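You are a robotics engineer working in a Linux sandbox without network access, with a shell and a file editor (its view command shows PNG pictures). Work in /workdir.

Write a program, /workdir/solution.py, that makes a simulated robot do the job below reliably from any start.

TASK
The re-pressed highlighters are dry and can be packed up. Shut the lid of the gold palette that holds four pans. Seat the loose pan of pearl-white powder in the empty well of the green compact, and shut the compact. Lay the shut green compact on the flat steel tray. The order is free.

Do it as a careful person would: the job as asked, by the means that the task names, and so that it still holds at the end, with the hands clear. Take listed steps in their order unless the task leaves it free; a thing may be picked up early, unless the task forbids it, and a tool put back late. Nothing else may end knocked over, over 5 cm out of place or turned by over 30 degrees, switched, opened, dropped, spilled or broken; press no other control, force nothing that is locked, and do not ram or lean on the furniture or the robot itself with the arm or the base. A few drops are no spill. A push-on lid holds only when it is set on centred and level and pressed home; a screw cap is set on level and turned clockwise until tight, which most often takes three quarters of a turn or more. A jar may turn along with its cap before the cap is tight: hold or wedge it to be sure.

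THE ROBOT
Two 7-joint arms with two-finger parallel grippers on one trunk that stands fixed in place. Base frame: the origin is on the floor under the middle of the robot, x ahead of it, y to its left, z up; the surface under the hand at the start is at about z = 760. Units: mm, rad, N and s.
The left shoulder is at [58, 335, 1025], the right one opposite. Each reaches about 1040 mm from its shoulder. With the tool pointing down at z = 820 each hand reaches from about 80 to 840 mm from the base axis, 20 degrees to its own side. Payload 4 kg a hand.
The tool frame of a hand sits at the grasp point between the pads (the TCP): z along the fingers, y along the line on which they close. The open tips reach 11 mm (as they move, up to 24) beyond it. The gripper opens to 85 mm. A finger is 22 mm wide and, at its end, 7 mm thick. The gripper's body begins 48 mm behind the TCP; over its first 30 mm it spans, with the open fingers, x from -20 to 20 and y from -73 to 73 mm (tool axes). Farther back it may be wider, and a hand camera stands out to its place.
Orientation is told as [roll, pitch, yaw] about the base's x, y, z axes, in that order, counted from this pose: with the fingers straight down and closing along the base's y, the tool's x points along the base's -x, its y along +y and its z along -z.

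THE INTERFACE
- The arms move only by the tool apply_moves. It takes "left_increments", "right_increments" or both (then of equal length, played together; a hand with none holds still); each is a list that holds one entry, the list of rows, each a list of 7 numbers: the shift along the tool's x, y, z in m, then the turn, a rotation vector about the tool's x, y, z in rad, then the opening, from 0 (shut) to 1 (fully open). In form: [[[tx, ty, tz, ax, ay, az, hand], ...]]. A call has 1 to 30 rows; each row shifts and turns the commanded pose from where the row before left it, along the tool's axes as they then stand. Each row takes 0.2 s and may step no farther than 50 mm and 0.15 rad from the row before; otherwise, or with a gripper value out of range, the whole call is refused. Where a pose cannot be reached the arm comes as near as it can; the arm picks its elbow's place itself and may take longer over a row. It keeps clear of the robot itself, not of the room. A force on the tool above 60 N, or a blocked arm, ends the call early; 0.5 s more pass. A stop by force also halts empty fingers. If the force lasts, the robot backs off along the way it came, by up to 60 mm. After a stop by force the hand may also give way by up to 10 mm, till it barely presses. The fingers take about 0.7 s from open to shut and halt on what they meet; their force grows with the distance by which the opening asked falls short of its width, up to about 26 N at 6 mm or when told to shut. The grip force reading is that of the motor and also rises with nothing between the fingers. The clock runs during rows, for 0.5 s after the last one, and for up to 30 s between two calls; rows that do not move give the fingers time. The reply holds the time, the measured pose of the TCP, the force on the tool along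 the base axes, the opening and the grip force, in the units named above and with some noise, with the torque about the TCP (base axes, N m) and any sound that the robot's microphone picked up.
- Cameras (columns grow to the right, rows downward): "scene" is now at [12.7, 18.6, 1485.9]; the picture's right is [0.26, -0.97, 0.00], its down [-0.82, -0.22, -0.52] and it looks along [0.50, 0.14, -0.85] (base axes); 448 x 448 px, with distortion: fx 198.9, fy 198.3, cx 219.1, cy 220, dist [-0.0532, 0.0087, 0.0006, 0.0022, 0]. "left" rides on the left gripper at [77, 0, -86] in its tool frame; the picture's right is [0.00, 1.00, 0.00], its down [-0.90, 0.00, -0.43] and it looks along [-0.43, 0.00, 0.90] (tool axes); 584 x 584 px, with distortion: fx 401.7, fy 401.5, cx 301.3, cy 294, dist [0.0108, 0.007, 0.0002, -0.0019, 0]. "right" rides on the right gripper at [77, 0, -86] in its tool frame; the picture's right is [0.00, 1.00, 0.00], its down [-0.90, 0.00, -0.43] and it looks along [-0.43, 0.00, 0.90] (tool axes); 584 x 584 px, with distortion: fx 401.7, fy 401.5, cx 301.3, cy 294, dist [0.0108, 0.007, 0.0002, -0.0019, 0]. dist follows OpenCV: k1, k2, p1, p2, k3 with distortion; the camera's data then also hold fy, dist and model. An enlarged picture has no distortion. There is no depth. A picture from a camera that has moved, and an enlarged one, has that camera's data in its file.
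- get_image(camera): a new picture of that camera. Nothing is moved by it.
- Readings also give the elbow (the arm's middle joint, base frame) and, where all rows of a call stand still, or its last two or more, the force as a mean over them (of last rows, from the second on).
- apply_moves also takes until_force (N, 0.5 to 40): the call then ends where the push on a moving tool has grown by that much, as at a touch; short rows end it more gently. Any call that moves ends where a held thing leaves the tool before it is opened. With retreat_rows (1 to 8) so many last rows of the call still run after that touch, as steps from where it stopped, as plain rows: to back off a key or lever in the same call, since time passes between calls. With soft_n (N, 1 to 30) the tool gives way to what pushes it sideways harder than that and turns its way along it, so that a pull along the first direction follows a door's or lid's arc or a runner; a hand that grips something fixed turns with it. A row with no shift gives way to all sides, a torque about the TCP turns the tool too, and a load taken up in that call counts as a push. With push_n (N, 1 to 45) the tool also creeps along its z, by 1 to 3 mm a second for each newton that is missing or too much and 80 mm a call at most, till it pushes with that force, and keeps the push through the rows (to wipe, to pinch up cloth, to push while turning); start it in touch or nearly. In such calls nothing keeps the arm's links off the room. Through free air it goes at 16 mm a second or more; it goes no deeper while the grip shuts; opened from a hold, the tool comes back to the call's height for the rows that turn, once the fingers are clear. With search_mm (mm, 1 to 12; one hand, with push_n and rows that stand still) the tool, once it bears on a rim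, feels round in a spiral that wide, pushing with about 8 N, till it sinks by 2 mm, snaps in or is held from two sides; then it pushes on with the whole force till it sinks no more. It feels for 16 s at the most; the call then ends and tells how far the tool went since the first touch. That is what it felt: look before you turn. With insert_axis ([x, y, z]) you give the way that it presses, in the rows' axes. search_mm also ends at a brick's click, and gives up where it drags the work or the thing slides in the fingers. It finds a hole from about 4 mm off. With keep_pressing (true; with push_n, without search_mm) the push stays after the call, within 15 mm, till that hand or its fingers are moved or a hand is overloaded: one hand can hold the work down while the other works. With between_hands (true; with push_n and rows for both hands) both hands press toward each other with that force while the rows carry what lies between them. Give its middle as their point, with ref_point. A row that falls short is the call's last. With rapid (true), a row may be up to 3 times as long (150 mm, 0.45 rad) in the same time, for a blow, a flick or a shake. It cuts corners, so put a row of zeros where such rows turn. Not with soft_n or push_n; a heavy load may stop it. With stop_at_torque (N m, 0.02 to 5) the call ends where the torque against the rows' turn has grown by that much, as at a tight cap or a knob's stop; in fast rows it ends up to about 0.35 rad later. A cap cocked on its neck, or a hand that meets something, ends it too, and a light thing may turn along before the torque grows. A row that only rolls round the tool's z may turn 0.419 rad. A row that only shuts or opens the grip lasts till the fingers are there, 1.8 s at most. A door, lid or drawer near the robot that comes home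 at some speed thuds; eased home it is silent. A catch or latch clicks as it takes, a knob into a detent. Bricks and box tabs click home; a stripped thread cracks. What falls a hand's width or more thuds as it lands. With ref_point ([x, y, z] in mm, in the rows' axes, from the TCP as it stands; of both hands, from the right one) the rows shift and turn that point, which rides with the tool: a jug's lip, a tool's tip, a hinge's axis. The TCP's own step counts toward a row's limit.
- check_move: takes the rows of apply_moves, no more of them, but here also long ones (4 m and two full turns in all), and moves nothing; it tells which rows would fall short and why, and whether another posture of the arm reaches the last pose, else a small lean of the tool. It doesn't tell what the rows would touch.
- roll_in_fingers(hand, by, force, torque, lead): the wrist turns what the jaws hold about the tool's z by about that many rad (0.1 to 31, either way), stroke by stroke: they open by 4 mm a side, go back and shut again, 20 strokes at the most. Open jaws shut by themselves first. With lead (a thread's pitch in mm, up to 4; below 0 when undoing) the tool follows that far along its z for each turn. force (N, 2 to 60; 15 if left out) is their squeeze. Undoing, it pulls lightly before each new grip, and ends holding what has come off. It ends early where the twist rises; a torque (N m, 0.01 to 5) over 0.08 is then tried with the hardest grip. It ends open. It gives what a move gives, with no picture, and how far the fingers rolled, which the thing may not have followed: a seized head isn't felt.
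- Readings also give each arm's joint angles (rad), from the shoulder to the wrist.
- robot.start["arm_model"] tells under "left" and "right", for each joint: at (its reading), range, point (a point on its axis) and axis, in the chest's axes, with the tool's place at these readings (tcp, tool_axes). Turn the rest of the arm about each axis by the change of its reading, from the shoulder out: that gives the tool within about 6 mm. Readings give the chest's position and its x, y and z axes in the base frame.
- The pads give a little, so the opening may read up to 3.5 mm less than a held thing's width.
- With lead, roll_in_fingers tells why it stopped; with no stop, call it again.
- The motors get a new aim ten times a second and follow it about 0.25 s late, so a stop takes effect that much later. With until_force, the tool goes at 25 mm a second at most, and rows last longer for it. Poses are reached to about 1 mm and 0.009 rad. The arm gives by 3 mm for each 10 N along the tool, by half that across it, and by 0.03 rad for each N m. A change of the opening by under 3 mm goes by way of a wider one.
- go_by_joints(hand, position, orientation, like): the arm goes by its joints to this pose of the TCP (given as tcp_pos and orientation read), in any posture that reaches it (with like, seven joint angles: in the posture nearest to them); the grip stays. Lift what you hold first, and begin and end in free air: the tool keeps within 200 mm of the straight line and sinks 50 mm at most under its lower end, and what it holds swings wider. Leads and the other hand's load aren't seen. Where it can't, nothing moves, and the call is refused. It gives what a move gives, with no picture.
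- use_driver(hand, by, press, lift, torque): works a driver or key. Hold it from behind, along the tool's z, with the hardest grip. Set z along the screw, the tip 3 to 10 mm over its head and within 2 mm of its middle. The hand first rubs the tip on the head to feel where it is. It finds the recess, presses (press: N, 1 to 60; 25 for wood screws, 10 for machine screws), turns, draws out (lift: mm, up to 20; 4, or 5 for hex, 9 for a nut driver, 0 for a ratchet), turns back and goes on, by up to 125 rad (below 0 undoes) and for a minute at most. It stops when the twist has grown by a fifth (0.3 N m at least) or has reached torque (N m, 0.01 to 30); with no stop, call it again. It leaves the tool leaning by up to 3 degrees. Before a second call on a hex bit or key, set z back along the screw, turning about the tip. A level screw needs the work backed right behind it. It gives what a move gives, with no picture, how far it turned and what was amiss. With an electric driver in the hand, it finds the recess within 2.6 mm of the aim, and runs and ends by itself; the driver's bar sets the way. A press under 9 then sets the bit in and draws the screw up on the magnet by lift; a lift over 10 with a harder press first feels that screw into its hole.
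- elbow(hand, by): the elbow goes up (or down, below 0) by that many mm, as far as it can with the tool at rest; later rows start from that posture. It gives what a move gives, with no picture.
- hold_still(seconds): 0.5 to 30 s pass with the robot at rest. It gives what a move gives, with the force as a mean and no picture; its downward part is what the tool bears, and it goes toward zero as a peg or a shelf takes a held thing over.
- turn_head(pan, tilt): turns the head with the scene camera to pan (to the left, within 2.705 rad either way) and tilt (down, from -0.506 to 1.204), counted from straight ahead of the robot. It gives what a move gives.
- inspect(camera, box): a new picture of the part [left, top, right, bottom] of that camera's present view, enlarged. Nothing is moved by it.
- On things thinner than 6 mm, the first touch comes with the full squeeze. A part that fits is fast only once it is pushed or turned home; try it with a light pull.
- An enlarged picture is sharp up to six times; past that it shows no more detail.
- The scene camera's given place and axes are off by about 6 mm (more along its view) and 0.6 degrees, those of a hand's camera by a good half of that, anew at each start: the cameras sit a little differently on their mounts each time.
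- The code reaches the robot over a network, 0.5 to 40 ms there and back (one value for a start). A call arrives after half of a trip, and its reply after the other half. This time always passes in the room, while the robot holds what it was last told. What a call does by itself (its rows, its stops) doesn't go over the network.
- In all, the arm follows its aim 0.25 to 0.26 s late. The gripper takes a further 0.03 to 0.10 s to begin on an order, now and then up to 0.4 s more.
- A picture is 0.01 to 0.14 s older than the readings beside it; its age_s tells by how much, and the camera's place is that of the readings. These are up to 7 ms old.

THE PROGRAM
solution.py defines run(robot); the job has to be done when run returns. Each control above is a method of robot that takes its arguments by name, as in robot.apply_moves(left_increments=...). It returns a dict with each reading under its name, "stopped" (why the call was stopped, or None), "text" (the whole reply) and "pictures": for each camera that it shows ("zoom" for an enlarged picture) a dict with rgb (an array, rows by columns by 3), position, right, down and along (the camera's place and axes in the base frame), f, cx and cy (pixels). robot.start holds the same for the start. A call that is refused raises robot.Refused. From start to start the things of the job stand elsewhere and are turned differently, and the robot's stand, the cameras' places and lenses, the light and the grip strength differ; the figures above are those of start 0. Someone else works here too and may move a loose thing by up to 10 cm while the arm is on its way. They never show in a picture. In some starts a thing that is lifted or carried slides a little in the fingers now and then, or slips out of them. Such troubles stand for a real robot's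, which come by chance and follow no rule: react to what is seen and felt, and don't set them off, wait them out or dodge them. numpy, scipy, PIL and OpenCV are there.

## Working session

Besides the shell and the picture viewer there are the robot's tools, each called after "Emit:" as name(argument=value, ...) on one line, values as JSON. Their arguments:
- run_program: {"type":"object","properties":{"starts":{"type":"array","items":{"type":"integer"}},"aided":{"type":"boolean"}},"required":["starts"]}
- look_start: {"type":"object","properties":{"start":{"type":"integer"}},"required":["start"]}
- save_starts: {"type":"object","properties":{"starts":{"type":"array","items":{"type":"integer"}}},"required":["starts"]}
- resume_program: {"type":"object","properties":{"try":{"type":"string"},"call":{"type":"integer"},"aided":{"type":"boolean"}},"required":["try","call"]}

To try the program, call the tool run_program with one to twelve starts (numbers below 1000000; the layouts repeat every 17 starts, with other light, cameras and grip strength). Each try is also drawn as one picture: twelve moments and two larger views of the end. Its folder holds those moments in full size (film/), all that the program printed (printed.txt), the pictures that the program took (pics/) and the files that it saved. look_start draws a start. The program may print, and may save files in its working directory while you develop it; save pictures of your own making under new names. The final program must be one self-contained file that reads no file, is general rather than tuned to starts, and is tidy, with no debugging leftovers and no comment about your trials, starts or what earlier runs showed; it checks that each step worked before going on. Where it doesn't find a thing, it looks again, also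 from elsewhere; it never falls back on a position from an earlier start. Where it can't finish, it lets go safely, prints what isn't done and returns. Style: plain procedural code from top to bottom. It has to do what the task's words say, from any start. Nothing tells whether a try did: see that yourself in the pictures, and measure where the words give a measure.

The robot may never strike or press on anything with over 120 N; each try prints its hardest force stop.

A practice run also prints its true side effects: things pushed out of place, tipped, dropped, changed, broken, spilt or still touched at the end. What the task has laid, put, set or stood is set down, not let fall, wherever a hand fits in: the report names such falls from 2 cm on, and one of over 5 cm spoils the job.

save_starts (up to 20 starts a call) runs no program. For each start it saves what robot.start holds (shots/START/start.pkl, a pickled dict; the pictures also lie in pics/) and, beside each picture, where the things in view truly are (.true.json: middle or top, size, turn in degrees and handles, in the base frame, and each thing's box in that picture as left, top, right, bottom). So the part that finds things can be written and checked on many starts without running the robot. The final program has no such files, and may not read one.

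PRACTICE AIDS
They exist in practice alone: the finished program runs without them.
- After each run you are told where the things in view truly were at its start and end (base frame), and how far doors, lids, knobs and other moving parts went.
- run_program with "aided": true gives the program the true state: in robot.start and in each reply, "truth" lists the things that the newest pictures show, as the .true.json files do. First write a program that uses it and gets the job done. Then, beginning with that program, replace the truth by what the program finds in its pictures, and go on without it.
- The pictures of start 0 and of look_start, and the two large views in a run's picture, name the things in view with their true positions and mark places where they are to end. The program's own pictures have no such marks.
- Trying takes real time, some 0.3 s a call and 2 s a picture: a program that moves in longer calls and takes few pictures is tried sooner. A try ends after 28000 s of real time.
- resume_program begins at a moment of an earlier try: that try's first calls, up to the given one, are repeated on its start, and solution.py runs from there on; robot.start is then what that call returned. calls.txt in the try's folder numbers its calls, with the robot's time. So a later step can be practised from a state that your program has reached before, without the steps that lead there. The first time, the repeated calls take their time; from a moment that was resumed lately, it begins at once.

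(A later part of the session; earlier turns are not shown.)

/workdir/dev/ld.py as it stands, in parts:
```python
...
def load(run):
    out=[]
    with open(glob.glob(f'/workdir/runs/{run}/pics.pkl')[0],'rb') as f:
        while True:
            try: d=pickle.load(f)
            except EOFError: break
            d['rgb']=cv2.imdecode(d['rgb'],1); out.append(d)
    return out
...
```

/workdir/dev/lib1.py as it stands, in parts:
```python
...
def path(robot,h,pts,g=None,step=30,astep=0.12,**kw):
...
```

View /workdir/dev/m0.png

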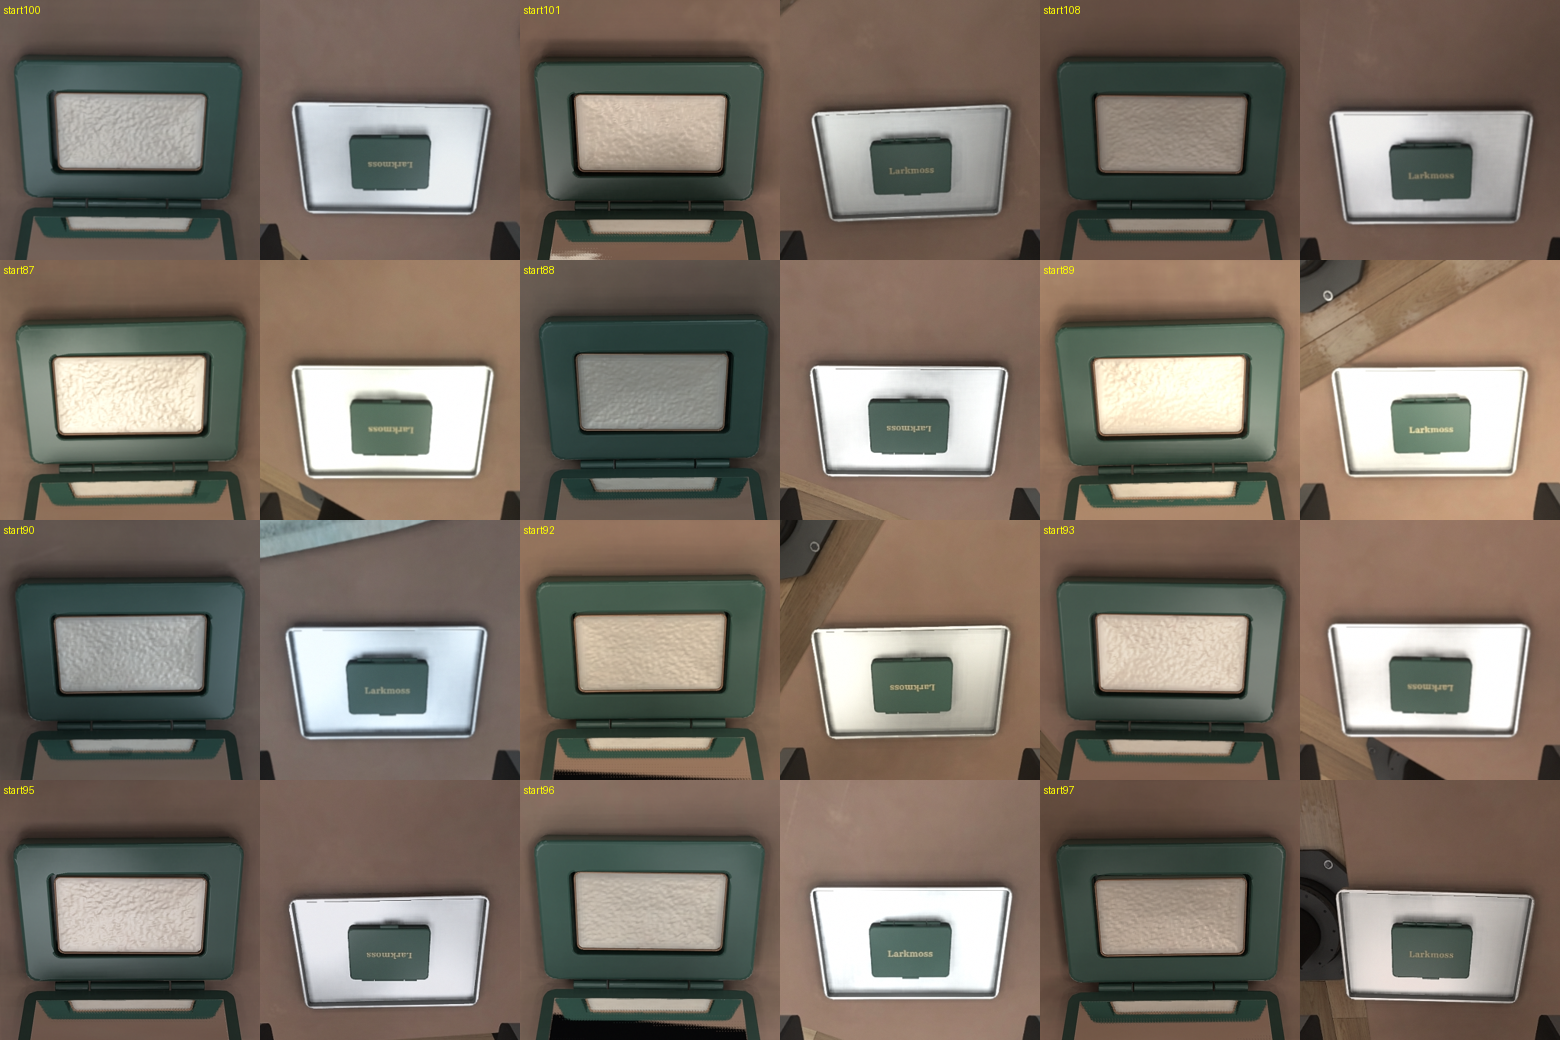

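```bash
cd /workdir/dev; cat chk.py; cat seq.py; ls ../runs/025_start89 ../runs/025_start89/pics | head -120
```

```text
import json,sys,glob,cv2,numpy as np
from PIL import Image,ImageDraw
runs=sorted(glob.glob('/workdir/runs/%s*'%sys.argv[1])); S=260
tiles=[]
for r in runs:
    z=[p for p in sorted(glob.glob(r+'/pics/*zoom*.png')) if json.load(open(p[:-3]+'json'))['position'][2]<1200][-1]
    last=sorted(p for p in glob.glob(r+'/pics/*.png') if 'left' in p or 'right' in p)[-1]
    t=Image.new('RGB',(2*S,S))
    t.paste(Image.open(z).convert('RGB').resize((S,S)),(0,0))
    t.paste(Image.open(last).convert('RGB').crop((130,60,470,400)).resize((S,S)),(S,0))
    ImageDraw.Draw(t).text((4,4),r.split('_')[-1],fill=(255,255,0)); tiles.append(t)
W=3; M=Image.new('RGB',(W*2*S,-(-len(tiles)//W)*S))
for i,t in enumerate(tiles): M.paste(t,(i%W*2*S,i//W*S))
M.save('/workdir/dev/m0.png')
import json,glob,sys,os
import numpy as np
for r in sorted(glob.glob('/workdir/runs/%s*'%sys.argv[1])):
    o=[]
    for p in sorted(glob.glob(r+'/pics/*.json')):
        n=os.path.basename(p)[:-5]
        if n.startswith('000'): continue
        d=json.load(open(p)); z=d['position'][2]
        if 'scene' in n: o.append('HEAD')
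        elif 'zoom' in n: o.append('z' if z<1200 else '')
        elif z>960: o.append('.')
        else: o.append('%s%d(%d,%d)'%(n[4].upper(),z,*d['position'][:2]) if z<872 else '%s%d'%(n[4],z))
    print(os.path.basename(r),' '.join(x for x in o if x).replace('. ','.'))
../runs/025_start89:
calls.txt
film
film.png
pics
printed.txt
solution.py

../runs/025_start89/pics:
000_left.json
000_left.png
000_right.json
000_right.png
000_scene.json
000_scene.png
006_scene.json
006_scene.png
007_zoom.json
007_zoom.png
008_zoom.json
008_zoom.png
009_zoom.json
009_zoom.png
013_left.json
013_left.png
017_left.json
017_left.png
021_left.json
021_left.png
037_left.json
037_left.png
041_left.json
041_left.png
045_left.json
045_left.png
049_left.json
049_left.png
053_left.json
053_left.png
057_left.json
057_left.png
062_right.json
062_right.png
066_right.json
066_right.png
067_zoom.json
067_zoom.png
070_right.json
070_right.png
077_right.json
077_right.png
091_left.json
091_left.png
095_left.json
095_left.png
099_left.json
099_left.png
104_right.json
104_right.png
107_right.json
107_right.png
108_zoom.json
108_zoom.png
112_right.json
112_right.png
116_right.json
116_right.png
129_left.json
129_left.png
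133_left.json
133_left.png
136_left.json
136_left.png
140_left.json
140_left.png
143_scene.json
143_scene.png
144_zoom.json
144_zoom.png
145_zoom.json
145_zoom.png
146_zoom.json
146_zoom.png
149_left.json
149_left.png
152_left.json
152_left.png
157_left.json
157_left.png
170_right.json
170_right.png
174_right.json
174_right.png
177_right.json
177_right.png
181_right.json
181_right.png
184_right.json
184_right.png
185_zoom.json
185_zoom.png
188_right.json
188_right.png
194_right.json
194_right.png
205_right.json
205_right.png
209_right.json
209_right.png
212_right.json
212_right.png
215_right.json
215_right.png
218_right.json
218_right.png
219_zoom.json
219_zoom.png
223_right.json
223_right.png
227_right.json
```

```bash
cd /workdir/runs; for s in 89 90 95 108 101 92; do echo == $s; wc -l 025_start$s/calls.txt; grep -n -i -E "slip|left the|leaves|thud|stopped|refus|lost|fell" 025_start$s/calls.txt | cut -c1-260 | head -20; done; sed -n 100,135p 025_start89/calls.txt | cut -c1-220
```

```text
== 89
387 025_start89/calls.txt
== 90
254 025_start90/calls.txt
== 95
284 025_start95/calls.txt
== 108
308 025_start108/calls.txt
== 101
247 025_start101/calls.txt
== 92
212 025_start92/calls.txt
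100 237.2 s go_by_joints
101 241.3 s go_by_joints
102 242.2 s apply_moves
103 242.2 s get_image
104 249.1 s go_by_joints
105 250.0 s apply_moves
106 250.0 s get_image
107 259.4 s go_by_joints
108 260.3 s apply_moves
109 260.3 s get_image
110 265.9 s go_by_joints
111 266.9 s apply_moves
112 266.9 s get_image
113 271.3 s go_by_joints
114 272.3 s turn_head
115 272.3 s get_image
116 272.3 s inspect
117 272.3 s inspect
118 272.4 s inspect
119 279.3 s go_by_joints
120 280.6 s apply_moves
121 280.6 s get_image
122 283.5 s apply_moves
123 284.8 s apply_moves
124 284.8 s get_image
125 289.7 s apply_moves
126 290.6 s apply_moves
127 292.1 s hold_still
128 292.1 s get_image
129 293.8 s apply_moves
130 295.7 s apply_moves
131 298.8 s apply_moves
132 300.3 s hold_still
133 306.3 s apply_moves
134 307.4 s apply_moves
135 308.8 s apply_moves
```

```bash
cd /workdir; sed -n 560,1124p solution.py
```

```text
def swing_over(robot, hand, position, axes, joints):
    """Lifts the empty hand clear of the table and swings it to a pose up there; tells whether it got there.

    A swing that is refused as a whole is made in shorter legs.
    """
    rise(robot, hand)
    goal, share = np.clip(solve(hand, position, axes, joints)[0], ARM[hand]["low"], ARM[hand]["high"]), 1.0
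    for _ in range(10):
        like = share * goal + (1 - share) * np.array(NOW[hand + "_joint angles"])
        point, turned = (position, axes) if share == 1 else forward(hand, like)[:2]
        orientation = Rotation.from_matrix(turned @ downward(0).T).as_euler("xyz")
        try:
            stopped = note(robot.go_by_joints(hand=hand, position=np.r_[point[:2], max(point[2], CLEAR)].tolist(),
                                              orientation=orientation.tolist(), like=like.tolist()))
        except robot.Refused:
            share /= 2
            continue
        AIM[hand] = pose(hand)
        if stopped or share == 1:
            return not stopped
        share = 1.0
    return False


def park(robot, hand):
    position = np.array([330.0, SIDE[hand] * 600.0, 1000.0])
    axes = downward(bearing(hand, position) + np.pi)
    return (distance(pose(hand)[0], position) < 20
            or swing_over(robot, hand, position, axes, best_posture(hand, [(position, axes)])[1]))


def travel(robot, hand, position, axes, joints):
    """Brings the empty hand down to a pose from above, open, with the other hand out of the way.

    Tells whether it got there.
    """
    over = overhead(hand, position, axes)
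    if not (park(robot, "left" if hand == "right" else "right") and swing_over(robot, hand, over, axes, joints)):
        return False
    GRIP[hand] = OPEN
    return move(robot, hand, [(position, axes)])


# ---------------------------------------------------------------- looking

def prepared(picture, camera):
    picture = dict(picture, camera=camera, position=np.array(picture["position"], float),
                   axes=np.array([picture[key] for key in ("right", "down", "along")], float).T)
    if camera in SIDE:
        picture.update(tool=pose(camera), gap=gap(camera))
    return picture


def corrected(picture):
    mounts = MOUNT[picture["camera"]]
    return remounted(picture, np.median(mounts, axis=0)) if mounts else picture


def take(robot, hand):
    """A hand camera's picture; the first few with open fingers also calibrate the camera."""
    picture = prepared(robot.get_image(camera=hand)["pictures"][hand], hand)
    if len(MOUNT[hand]) < 5 and gap(hand) > OPEN - 2:
        mount, share = calibrate(picture)
        if share > 0.8:
            MOUNT[hand].append(mount)
    if hand not in TINT:
        learn_tint([picture])
    return corrected(picture)


def close_up(robot, picture, point, radius):
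    """An enlarged picture of what lies within radius of a point in a hand camera's present view."""
    size, hand = picture["rgb"].shape[0], picture["camera"]
    half = int(np.clip(radius * picture["f"] / np.linalg.norm(point - picture["position"]), 50, size / 2 - 1))
    u, v = np.clip(project(picture, point), half, size - half).astype(int).tolist()
    reply = robot.inspect(camera=hand, box=[u - half, v - half, u + half, v + half])
    return corrected(prepared(reply["pictures"]["zoom"], hand))


def survey(robot):
    """Parks both hands and maps the table with the head camera."""
    for hand in SIDE:
        park(robot, hand)
    note(robot.turn_head(pan=0.0, tilt=0.92))
    pictures = [prepared(robot.get_image(camera="scene")["pictures"]["scene"], "scene")]
    for left in (60, 160, 260):
        reply = robot.inspect(camera="scene", box=[left, 140, left + 130, 270])
        pictures.append(prepared(reply["pictures"]["zoom"], "scene"))
    learn_tint(pictures)
    MAP.update(plan_view(pictures, (640, 0), np.array([340, 700]), 2.0))


def clutter(points, span):
    """The share of the table round each point, over span mm, that is not bare on the head camera's plan."""
    covered = 1 - cv2.blur(MAP["bare"].astype(np.float32), (int(span / MAP["scale"]),) * 2)
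    return sample(covered, ((points[:, :2] - MAP["origin"]) / MAP["scale"])[None, :, ::-1])[0]


def look_at(robot, point, yaw):
    """Looks down on a point with a hand at this yaw; gives the picture, or None if it is out of reach."""
    options = []
    for lean in (0.0, 0.35, 0.7):
        for hand in nearest_first(point):
            axes = downward(yaw, lean, bearing(hand, point))
            options.append((hand, [(np.r_[point[:2], TABLE] - axes @ (-35, 0, 180), axes)]))
    plan = choose(options)
    if plan:
        hand, poses, joints = plan
        if travel(robot, hand, *poses[0], joints):
            return take(robot, hand)
    return None


def spot(robot, name, point, swing=0.0):
    """Looks for a thing round a point, and again from other sides if the view leaves doubt.

    A mirror can make a lid pass for the body, so a thing with a lid is also seen from both sides of its hinge.
    """
    for further in (0.0, 1.5, -1.5):
        picture = look_at(robot, point, bearing(nearest_first(point)[0], point) + np.pi + swing + further)
        if picture is None:
            return False
        score, place, lid = detect([plan_view([picture], point, 240, 1.5)], name)
        if score < 0.4:
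            return False
        centred, point = distance(place, point) < 70, place
        if centred and "lid" in THINGS[name]:
            pictures = [picture] + [look_at(robot, point, point[3] + flip) for flip in (0, np.pi)]
            score, place, lid = detect([plan_view([p], point, 180, 1.5) for p in pictures if p], name)
        if centred and score > 0.55:
            WHERE[name], LID[name] = place, lid
            return True
    return False


def in_place(robot, hand, name):
    """Whether a new picture, as far as the fingers leave it free, shows a thing where it was last seen."""
    view = plan_view([take(robot, hand)], WHERE[name], 130.5, 1.0)
    weights = stencil(view, name, WHERE[name], LID[name], 130)
    return (weights * likeness(view, name)).sum() > 0.2 * (abs(weights) * view["seen"]).sum()


def find(robot, name):
    """Looks for a thing where it was, then with the head, then with the hands all over the table."""
    if name in WHERE:
        if spot(robot, name, WHERE[name]):
            return
        survey(robot)
    score, place, _ = detect([MAP], name)
    hints = [(place, 0.0)] if score > 0.3 else []
    if name == "pan":
        hints.insert(int(score > 0.6), (WHERE["compact"], 1.5))
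        hints.insert(int(score > 0.6), (WHERE["compact"], -1.5))
    hints += [((x, y), 0.0) for x in (500, 720) for y in (0, -240, 240, -480, 480)]
    if not any(spot(robot, name, point, swing) for point, swing in hints):
        raise RuntimeError(f"the {name} was not found")


# ---------------------------------------------------------------- lids

def push_lid(robot, name, holds):
    """Follows a lid down with the fingertips and presses it home; tells whether it got there.

    holds lists the ways to hold the hand for it, as (hand, axes).
    """
    place, thing = WHERE[name], THINGS[name]
    length, thick = thing["lid"]
    fingers = 8.0
    tip = corners((-11, 11), (-fingers / 2 - 7, fingers / 2 + 7), (tip_reach(fingers),))

    def against(angle, axes, off=0.0):
        foot, outward, normal = to_world(place, on_lid(name, angle, [[0, 0, 0], [1, 0, 0], [0, 0, 1]]))
        outward, normal = outward - foot, normal - foot
        reach, depth = (tip @ axes.T @ outward).max(), (tip @ axes.T @ normal).min()
        sideways = heading(place[3] + np.pi / 2) * (heading(place[3] + np.pi / 2) @ axes @ tip.mean(0))
        return foot + outward * (length - 3 - reach) + normal * (thick + off - depth) - sideways, axes

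    def arc(axes):
        behind = against(LID[name] + 0.1, axes, 12)
        sweep = [against(angle, axes) for angle in np.linspace(max(LID[name], 0.15), 0.15, 9)]
        return [(behind[0] + UP * 45, axes), behind] + sweep + [against(0, axes, 4)]

    plan = choose([(hand, arc(axes)) for hand, axes in holds])
    if not plan:
        return False
    hand, poses, joints = plan
    if not travel(robot, hand, *poses[0], joints):
        return False
    grip(robot, hand, fingers)
    home = False
    if move(robot, hand, poses[1:2], 5, until_force=4) and move(robot, hand, poses[2:], 5, until_force=10):
        top = place[2] + thing["hinge"][1] + thick
        home = abs(touch_down(robot, hand, top - 4, force=5) - top) < 1.8
    shift(robot, hand, UP * 40)
    return home


def tilt_lid(robot):
    """Takes the compact's lid by its edges and turns it forward, since a push would slide the compact."""
    place, options = WHERE["compact"], []
    for lean in (-0.35, -0.65, -0.05):
        for yaw in (place[3], place[3] + np.pi)[lean > -0.1:]:
            poses = []
            for angle in np.linspace(LID["compact"], 1.0, 7):
                axes = downward(yaw, lean + THINGS["compact"]["open"] - angle, place[3])
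                poses.append((to_world(place, on_lid("compact", angle, (44, 0, 2.6))) - 9 * axes[:, 2], axes))
            first, last = [(position - 40 * axes[:, 2], axes) for position, axes in (poses[0], poses[-1])]
            poses = [first] + poses + [last]
            options += [(hand, poses) for hand in nearest_first(place)]
    plan = choose(options)
    if not plan:
        move_aside(robot)
        return
    hand, poses, joints = plan
    if not travel(robot, hand, *poses[0], joints):
        return
    if move(robot, hand, poses[1:2], 5, until_force=3):
        grip(robot, hand, THINGS["compact"]["size"][1] - 6)
        if holding(hand, "compact"):
            move(robot, hand, poses[2:-1], 4)
        grip(robot, hand, OPEN)
    shift(robot, hand, -40 * AIM[hand][1][:, 2])


# ---------------------------------------------------------------- carrying

def holding(hand, name):
    return -4 < gap(hand) - THINGS[name]["size"][1] < 3


def lid_distance(points):
    """How far points in the base frame lie from the compact's lid."""
    length, thick = THINGS["compact"]["lid"]
    middle, *ends = on_lid("compact", LID["compact"], np.vstack([np.zeros(3), np.eye(3)]) + (length / 2, 0, thick / 2))
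    local = (to_local(WHERE["compact"], points) - middle) @ (ends - middle).T
    half = (length / 2 + 2, THINGS["compact"]["size"][1] / 2, thick / 2)
    return np.linalg.norm(np.maximum(abs(local) - half, 0), axis=-1)


def clears_lid(poses):
    """Whether the fingers, open for the pan, pass the compact's lid in all these poses."""
    body = np.vstack([corners((-11, 0, 11), np.linspace(-39, 39, 9), (21, 11, 1)),
                      corners((-18, 0, 18), np.linspace(-62, 62, 13), (-10, -25, -40))])
    return all(lid_distance(body @ axes.T + position).min() > 4 for position, axes in poses)


def plan_carry(name, ways, yaws):
    """Chooses how to carry a thing low over the table: (hand, poses, joints) or None.

    ways are lists of points to pass; yaws are pairs of the hand's yaw at the start and at the end.
    """
    start, options = WHERE[name], []
    level = TABLE + CARRY[name] + tip_reach(THINGS[name]["size"][1])
    for way in ways:
        points = [np.r_[start[:2], level]]
        for goal in way:
            count = int(distance(points[-1], goal) / 20) + 2
            points += list(np.linspace(points[-1], np.r_[goal[:2], level], count)[1:])
        points = np.array(points)
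        free = lid_distance(points + UP * 20) > 68 if name == "pan" else np.ones(len(points), bool)
        progress = np.cumsum(np.r_[0, (free[1:] & free[:-1]) + 1e-3])
        brink = min(start[0], points[-1, 0], 450)
        outside = np.maximum(brink - points[:, 0], 0) + np.maximum(points[:, 0] - 700, 0)
        cost = (1 + 0.2 * outside + 3 * clutter(points, 50)).sum()
        for first, last in yaws:
            short = wrap(last - first)
            for swing in (short, short - np.copysign(2 * np.pi, short)):
                poses = [(point, downward(first + swing * share))
                         for point, share in zip(points, progress / progress[-1])]
                descent = [(poses[0][0] + UP * z, poses[0][1]) for z in (-CARRY[name], 15, 30)]
                if name != "pan" or clears_lid(descent + poses):
                    options.append((cost + 2 * abs(swing), poses))
    options.sort(key=lambda option: option[0])
    return choose([(hand, poses) for _, poses in options[:8] for hand in nearest_first(start)])


def over_well():
    pan, compact = WHERE["pan"], WHERE["compact"]
    return distance(pan, compact) < 7 and abs(np.sin(pan[3] - compact[3])) < 0.15


def measure(robot, hand, name):
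    """Renews a thing's place from close above it; False if it is no longer there.

    The pan's height is that of its foot's highest corner, so it tells a pan that rests on the well's rim.
    """
    picture, before = take(robot, hand), WHERE[name]
    score, place, _ = detect([plan_view([picture], before, 130, 1.0)], name, (LID[name],))
    if score < 0.45:
        return False
    if name == "pan":
        position, axes, share = fit_edges(close_up(robot, picture, place[:3], 45), rectangle(*POWDER, PEARL),
                                          place[:3], turn(UP * place[3]), [4, 4, 6, 0.05, 0.05, 0.1], (5, 2.5, 1, 1))
        if share > 0.6:
            place = np.r_[position + UP * (abs(axes[2, :2]) @ POWDER[:2]) / 2, np.arctan2(axes[1, 0], axes[0, 0])]
    place[3] = before[3] + wrap(2 * (place[3] - before[3])) / 2
    WHERE[name] = place
    return distance(place, before) < 14 and abs(place[3] - before[3]) < 0.25


def reach_for(robot, name, plan, opening, back=0.0):
    """Brings the fingers, this far open, to just above the sides of a thing; tells whether they are there."""
    hand, poses, joints = plan
    position, axes = poses[0]
    yaw = WHERE[name][3]
    if not (travel(robot, hand, overhead(hand, position, axes, HOVER), axes, joints) and measure(robot, hand, name)):
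        return False
    place = WHERE[name]
    axes = turn(UP * (place[3] - yaw)) @ axes
    above = to_world(place, (-back, 0, THINGS[name]["size"][2] + 10 + tip_reach(opening)))
    GRIP[hand] = opening
    return (move(robot, hand, [(overhead(hand, above, axes, HOVER), axes), (above + UP * 8, axes)], 15)
            and move(robot, hand, [(above, axes)], 3, until_force=3))


def pick(robot, name, plan):
    """Takes a thing by its short sides, feeling for what it lies on, and lifts it a little."""
    hand, width = plan[0], THINGS[name]["size"][1]
    opening = min(width + 13, OPEN)
    if reach_for(robot, name, plan, opening, 6.0 if LID[name] > 0 else 0.0) and in_place(robot, hand, name):
        position, axes = AIM[hand]
        floor = touch_down(robot, hand, TABLE - 4)
        spare = 0.5 if name == "pan" and over_well() else 1.0
        shift(robot, hand, UP * (spare + tip_reach(width) - tip_reach(opening)))
        settle(robot, hand, np.r_[position[:2], floor + spare + tip_reach(width)], axes, 4)
        if in_place(robot, hand, name):
            grip(robot, hand, width - 5.5)
        if holding(hand, name):
            position, axes = AIM[hand]
            return carry(robot, name, hand, [(position + UP * max(TABLE + CARRY[name] - tips_level(hand), 7), axes)], 5)
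        grip(robot, hand, opening)
    rise(robot, hand)
    return False


def carry(robot, name, hand, poses, step=20):
    """Carries the held thing through the poses; if it slips out, notes where and lifts the hand away."""
    arrived = move(robot, hand, poses, step)
    WHERE[name] = np.r_[pose(hand)[0][:2], TABLE, WHERE[name][3]]
    if arrived and holding(hand, name):
        return True
    put_down(robot, name, hand)
    return False


def let_go(robot, name, hand):
    grip(robot, hand, min(THINGS[name]["size"][1] + 9, OPEN))
    shift(robot, hand, UP * 20, 8)
    rise(robot, hand)


def put_down(robot, name, hand):
    """Lowers what the hand may still hold till it touches, lets go and lifts the hand away."""
    note(robot.hold_still(seconds=1.0))
    if holding(hand, name):
        touch_down(robot, hand, TABLE - 3)
    let_go(robot, name, hand)


def move_aside(robot):
    """Sets the compact down on a bare spot that both hands reach."""
    survey(robot)
    place, spots = WHERE["compact"], []
    points = corners(range(480, 641, 20), range(-240, 241, 20), (TABLE,))
    for point, covered in zip(points, clutter(points, 150)):
        reach, way = max(distance(point, shoulder(hand)) for hand in SIDE), distance(point, place)
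        if reach < 680 and way > 60:
            crowd = max(0, 170 - distance(point, WHERE["pan"])) if distance(place, WHERE["pan"]) > 15 else 0
            spots.append((reach + 0.5 * way + 4000 * covered + 10 * crowd, tuple(point)))
    yaws = [(place[3] + flip, end + flip) for flip in (0, np.pi) for end in (np.pi / 2, -np.pi / 2)]
    plan = plan_carry("compact", [[min(spots)[1]]], yaws)
    if not plan:
        raise RuntimeError("the compact is out of reach")
    if pick(robot, "compact", plan) and carry(robot, "compact", plan[0], plan[1][1:]):
        put_down(robot, "compact", plan[0])


# ---------------------------------------------------------------- the pan and its well

def plan_pan():
    """A way for the pan, round the lid, to the front of the well; None if the compact must move first."""
    pan, compact = WHERE["pan"], WHERE["compact"]
    pads = to_local(compact, to_world(pan, corners((-11, 0, 11), (-39, -32, -25, 25, 32, 39), (0,))))
    depth, width, _ = THINGS["compact"]["size"]
    beside = (abs(to_local(compact, pan[:3])[:2]) > (depth / 2 + 5, width / 2 + 5)).any()
    if beside and (abs(pads[:, :2]) < (depth / 2 + 3, width / 2 + 3)).all(1).any():
        return None
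    away = pan[:3] - to_world(compact, (37, 0, 0))
    ways = [[], [(-70, 0, 0)]]
    for y in (-115, 115):
        ways += [[(-22, y, 0)], [(125, y, 0), (-22, y, 0)]]
    ways = [first + list(to_world(compact, way + [(-22, 0, 0)]))
            for way in ways for first in ([], [pan[:3] + 50 * away / np.linalg.norm(away)])]
    return plan_carry("pan", ways, [(pan[3], compact[3]), (pan[3] + np.pi, compact[3])])


def sight_well(robot, hand):
    """Measures the held pan and the well in one picture.

    Gives the tool's pose in which the pan hangs just above the deck, square over the well,
    or None if either is not made out.
    """
    picture, place = take(robot, hand), WHERE["compact"]
    tcp, tool = picture["tool"]
    guess = tcp + tool @ (0, 0, tip_reach(gap(hand)) + 1.0)
    zoom = close_up(robot, picture, (guess + place[:3]) / 2, 52)
    pan, tilted, share = fit_edges(unmasked(zoom), rectangle(*POWDER, PEARL), guess, tool @ downward(0),
                                   [5, 1, 2, 0.01, 0.08, 0.01], (5, 2, 1, 1))
    zoom["held"] = box("pan", 1.0) @ tilted.T + pan
    well, turned, seen = fit_edges(zoom, rectangle(*WELL, DARK, 2.5), place[:3], turn(UP * place[3]),
                                   [5, 5, 0.02, 0.001, 0.001, 0.075], (5, 2, 1, 1))
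    if share < 0.5 or seen < 0.6:
        return None
    WHERE["compact"] = np.r_[well[:2], place[2], np.arctan2(turned[1, 0], turned[0, 0])]
    twist = turn(UP * wrap(WHERE["compact"][3] - np.arctan2(tilted[1, 0], tilted[0, 0])))
    lowest = min((box("pan") @ tilted.T + pan)[:, 2].min(), tips_level(hand))
    position = well + twist @ (tcp - pan - tilted[:, 2] * 2)
    return np.r_[position[:2], tcp[2] - lowest + DECK + 1.3], twist @ tool


def insert_pan(robot, hand):
    """Lines the held pan up with the well and lowers it till the fingertips rest on the deck.

    If the pan meets the rim first, it is drawn back, sighted again and tried a little to one side.
    """
    for nudge in ((0, 0), (0, 0), (-0.8, 0), (0.8, 0), (0, -0.7), (0, 0.7), (-1.5, 0), (1.5, 0)):
        goal = sight_well(robot, hand)
        if goal is None:
            break
        yaw = WHERE["compact"][3]
        position, axes = goal[0] + turn(UP * yaw) @ (*nudge, 0), goal[1]
        if not carry(robot, "pan", hand, [(position + UP * 4, axes), (position, axes)], 8):
            return
        settle(robot, hand, position, axes)
        level = touch_down(robot, hand, DECK - 2, step=0.5)
        if level < DECK + 0.4 or not holding(hand, "pan"):
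            let_go(robot, "pan", hand)
            return
        if not carry(robot, "pan", hand, [(position + UP * 5 - heading(yaw) * back, axes) for back in (0, 22)], 8):
            return
    put_down(robot, "pan", hand)


def pan_is_seated(robot):
    """Whether the pan lies in the well: it is seen low in there, and the fingertips find it no higher than the deck."""
    compact = WHERE["compact"]
    plan = over_well() and choose([(hand, [(compact[:3] + UP * 30, downward(compact[3] + flip))])
                                   for flip in (0, np.pi) for hand in nearest_first(compact)])
    if not plan:
        return False
    seated = (reach_for(robot, "pan", plan, THINGS["pan"]["size"][1] - 5) and WHERE["pan"][2] < DECK - 2
              and touch_down(robot, plan[0], DECK - 3) < DECK + 0.9)
    shift(robot, plan[0], UP * 20, 8)
    return seated


# ---------------------------------------------------------------- the job

def shut_palette(robot):
    home = False
    for _ in range(5):
        find(robot, "palette")
        place = WHERE["palette"]
        if home and LID["palette"] == 0:
            return
        holds = []
        for lean in (0.5, 0.7, 0.9):
            for hand in nearest_first(place):
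                along = place[3] + np.copysign(np.pi / 2, wrap(bearing(hand, place) - place[3]))
                holds.append((hand, downward(along + np.pi, lean, along)))
        home = push_lid(robot, "palette", holds)
    raise RuntimeError("the palette's lid did not stay down")


def seat_pan(robot):
    for _ in range(12):
        find(robot, "compact")
        find(robot, "pan")
        if pan_is_seated(robot):
            return
        plan = plan_pan()
        if not plan:
            move_aside(robot)
        elif pick(robot, "pan", plan) and carry(robot, "pan", plan[0], plan[1][1:]):
            insert_pan(robot, plan[0])
    raise RuntimeError("the pan did not go into the well")


def shut_compact(robot):
    home = False
    for _ in range(8):
        find(robot, "compact")
        place = WHERE["compact"]
        if home and LID["compact"] == 0:
            return
        if LID["compact"] < 1.3:
            home = push_lid(robot, "compact", [(hand, downward(place[3] + flip))
                                               for flip in (0, np.pi) for hand in nearest_first(place)])
        elif over_well():
            tilt_lid(robot)
        else:
            seat_pan(robot)
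    raise RuntimeError("the compact's lid did not stay down")


def lower_onto_tray(robot, hand):
    """Looks past the held compact at the tray, follows the tray if it has moved, and sets the compact down."""
    for _ in range(3):
        picture = take(robot, hand)
        tcp, tool = picture["tool"]
        picture["held"] = (box("compact", 6.0) - UP * tip_reach(gap(hand))) @ (tool @ downward(0)).T + tcp
        score, tray, _ = detect([plan_view([picture], tcp, 220, 1.5)], "tray")
        if score < 0.15 or distance(tray, tcp) < 15:
            break
        WHERE["tray"] = tray
        if not carry(robot, "compact", hand, [(np.r_[tray[:2], tcp[2]], tool)]):
            return
    put_down(robot, "compact", hand)


def lay_on_tray(robot):
    for _ in range(8):
        find(robot, "tray")
        find(robot, "compact")
        if LID["compact"] > 0:
            shut_compact(robot)
        tray, place = WHERE["tray"], WHERE["compact"]
        outline = to_local(tray, to_world(place, box("compact")))
        if (abs(outline[:, :2]) < np.array(THINGS["tray"]["size"][:2]) / 2 - 10).all():
            return
        yaws = [(place[3] + a, tray[3] + b) for a in (0, np.pi) for b in (0, np.pi)]
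        plan = plan_carry("compact", [[tray]], yaws)
        if not plan:
            move_aside(robot)
        elif pick(robot, "compact", plan) and carry(robot, "compact", plan[0], plan[1][1:]):
            lower_onto_tray(robot, plan[0])
    raise RuntimeError("the compact did not come to lie on the tray")


def attempt(robot, steps):
    """Does steps that build on one another; at a failure it lets go and prints what is left undone."""
    for index, (step, _) in enumerate(steps):
        try:
            step(robot)
        except (RuntimeError, robot.Refused) as trouble:
            for hand in SIDE:
                for name in ("pan", "compact"):
                    if holding(hand, name) and GRIP[hand] < gap(hand) - 1:
                        put_down(robot, name, hand)
            print(f"Not done: {'; '.join(words for _, words in steps[index:])} ({trouble}).")
            return


def run(robot):
    note(robot.start)
    read_arms(robot.start)
    for hand in SIDE:
        AIM[hand], GRIP[hand], MOUNT[hand] = pose(hand), OPEN, []
        learn_tint([prepared(robot.start["pictures"][hand], hand)])
    survey(robot)
    attempt(robot, [(shut_palette, "shutting the palette")])
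    attempt(robot, [(seat_pan, "seating the pan"), (shut_compact, "shutting the compact"),
                    (lay_on_tray, "laying the compact on the tray")])
    for hand in SIDE:
        park(robot, hand)
```

```bash
cd /workdir/dev; cat > low.py <<'E'
import json,glob,sys,os
from PIL import Image,ImageDraw
r=glob.glob('/workdir/runs/%s'%sys.argv[1])[0]
ps=[]
for p in sorted(glob.glob(r+'/pics/*.json')):
    n=os.path.basename(p)[:-5]
    if 'left' in n or 'right' in n:
        d=json.load(open(p))
        if d['position'][2]<940: ps.append((n,d['position']))
S=200;W=8
M=Image.new('RGB',(W*S,-(-len(ps)//W)*S))
for i,(n,pos) in enumerate(ps):
    t=Image.open(r+'/pics/'+n+'.png').convert('RGB').resize((S,S))
    ImageDraw.Draw(t).text((3,3),'%s %d,%d,%d'%(n,*pos),fill=(255,255,0))
    M.paste(t,(i%W*S,i//W*S))
M.save(sys.argv[2])
E
python3 low.py 025_start89 l89.png; python3 low.py 025_start95 l95.png; python3 low.py 025_start108 l108.png; python3 low.py 025_start90 l90.png
```

```text
(no output)
```

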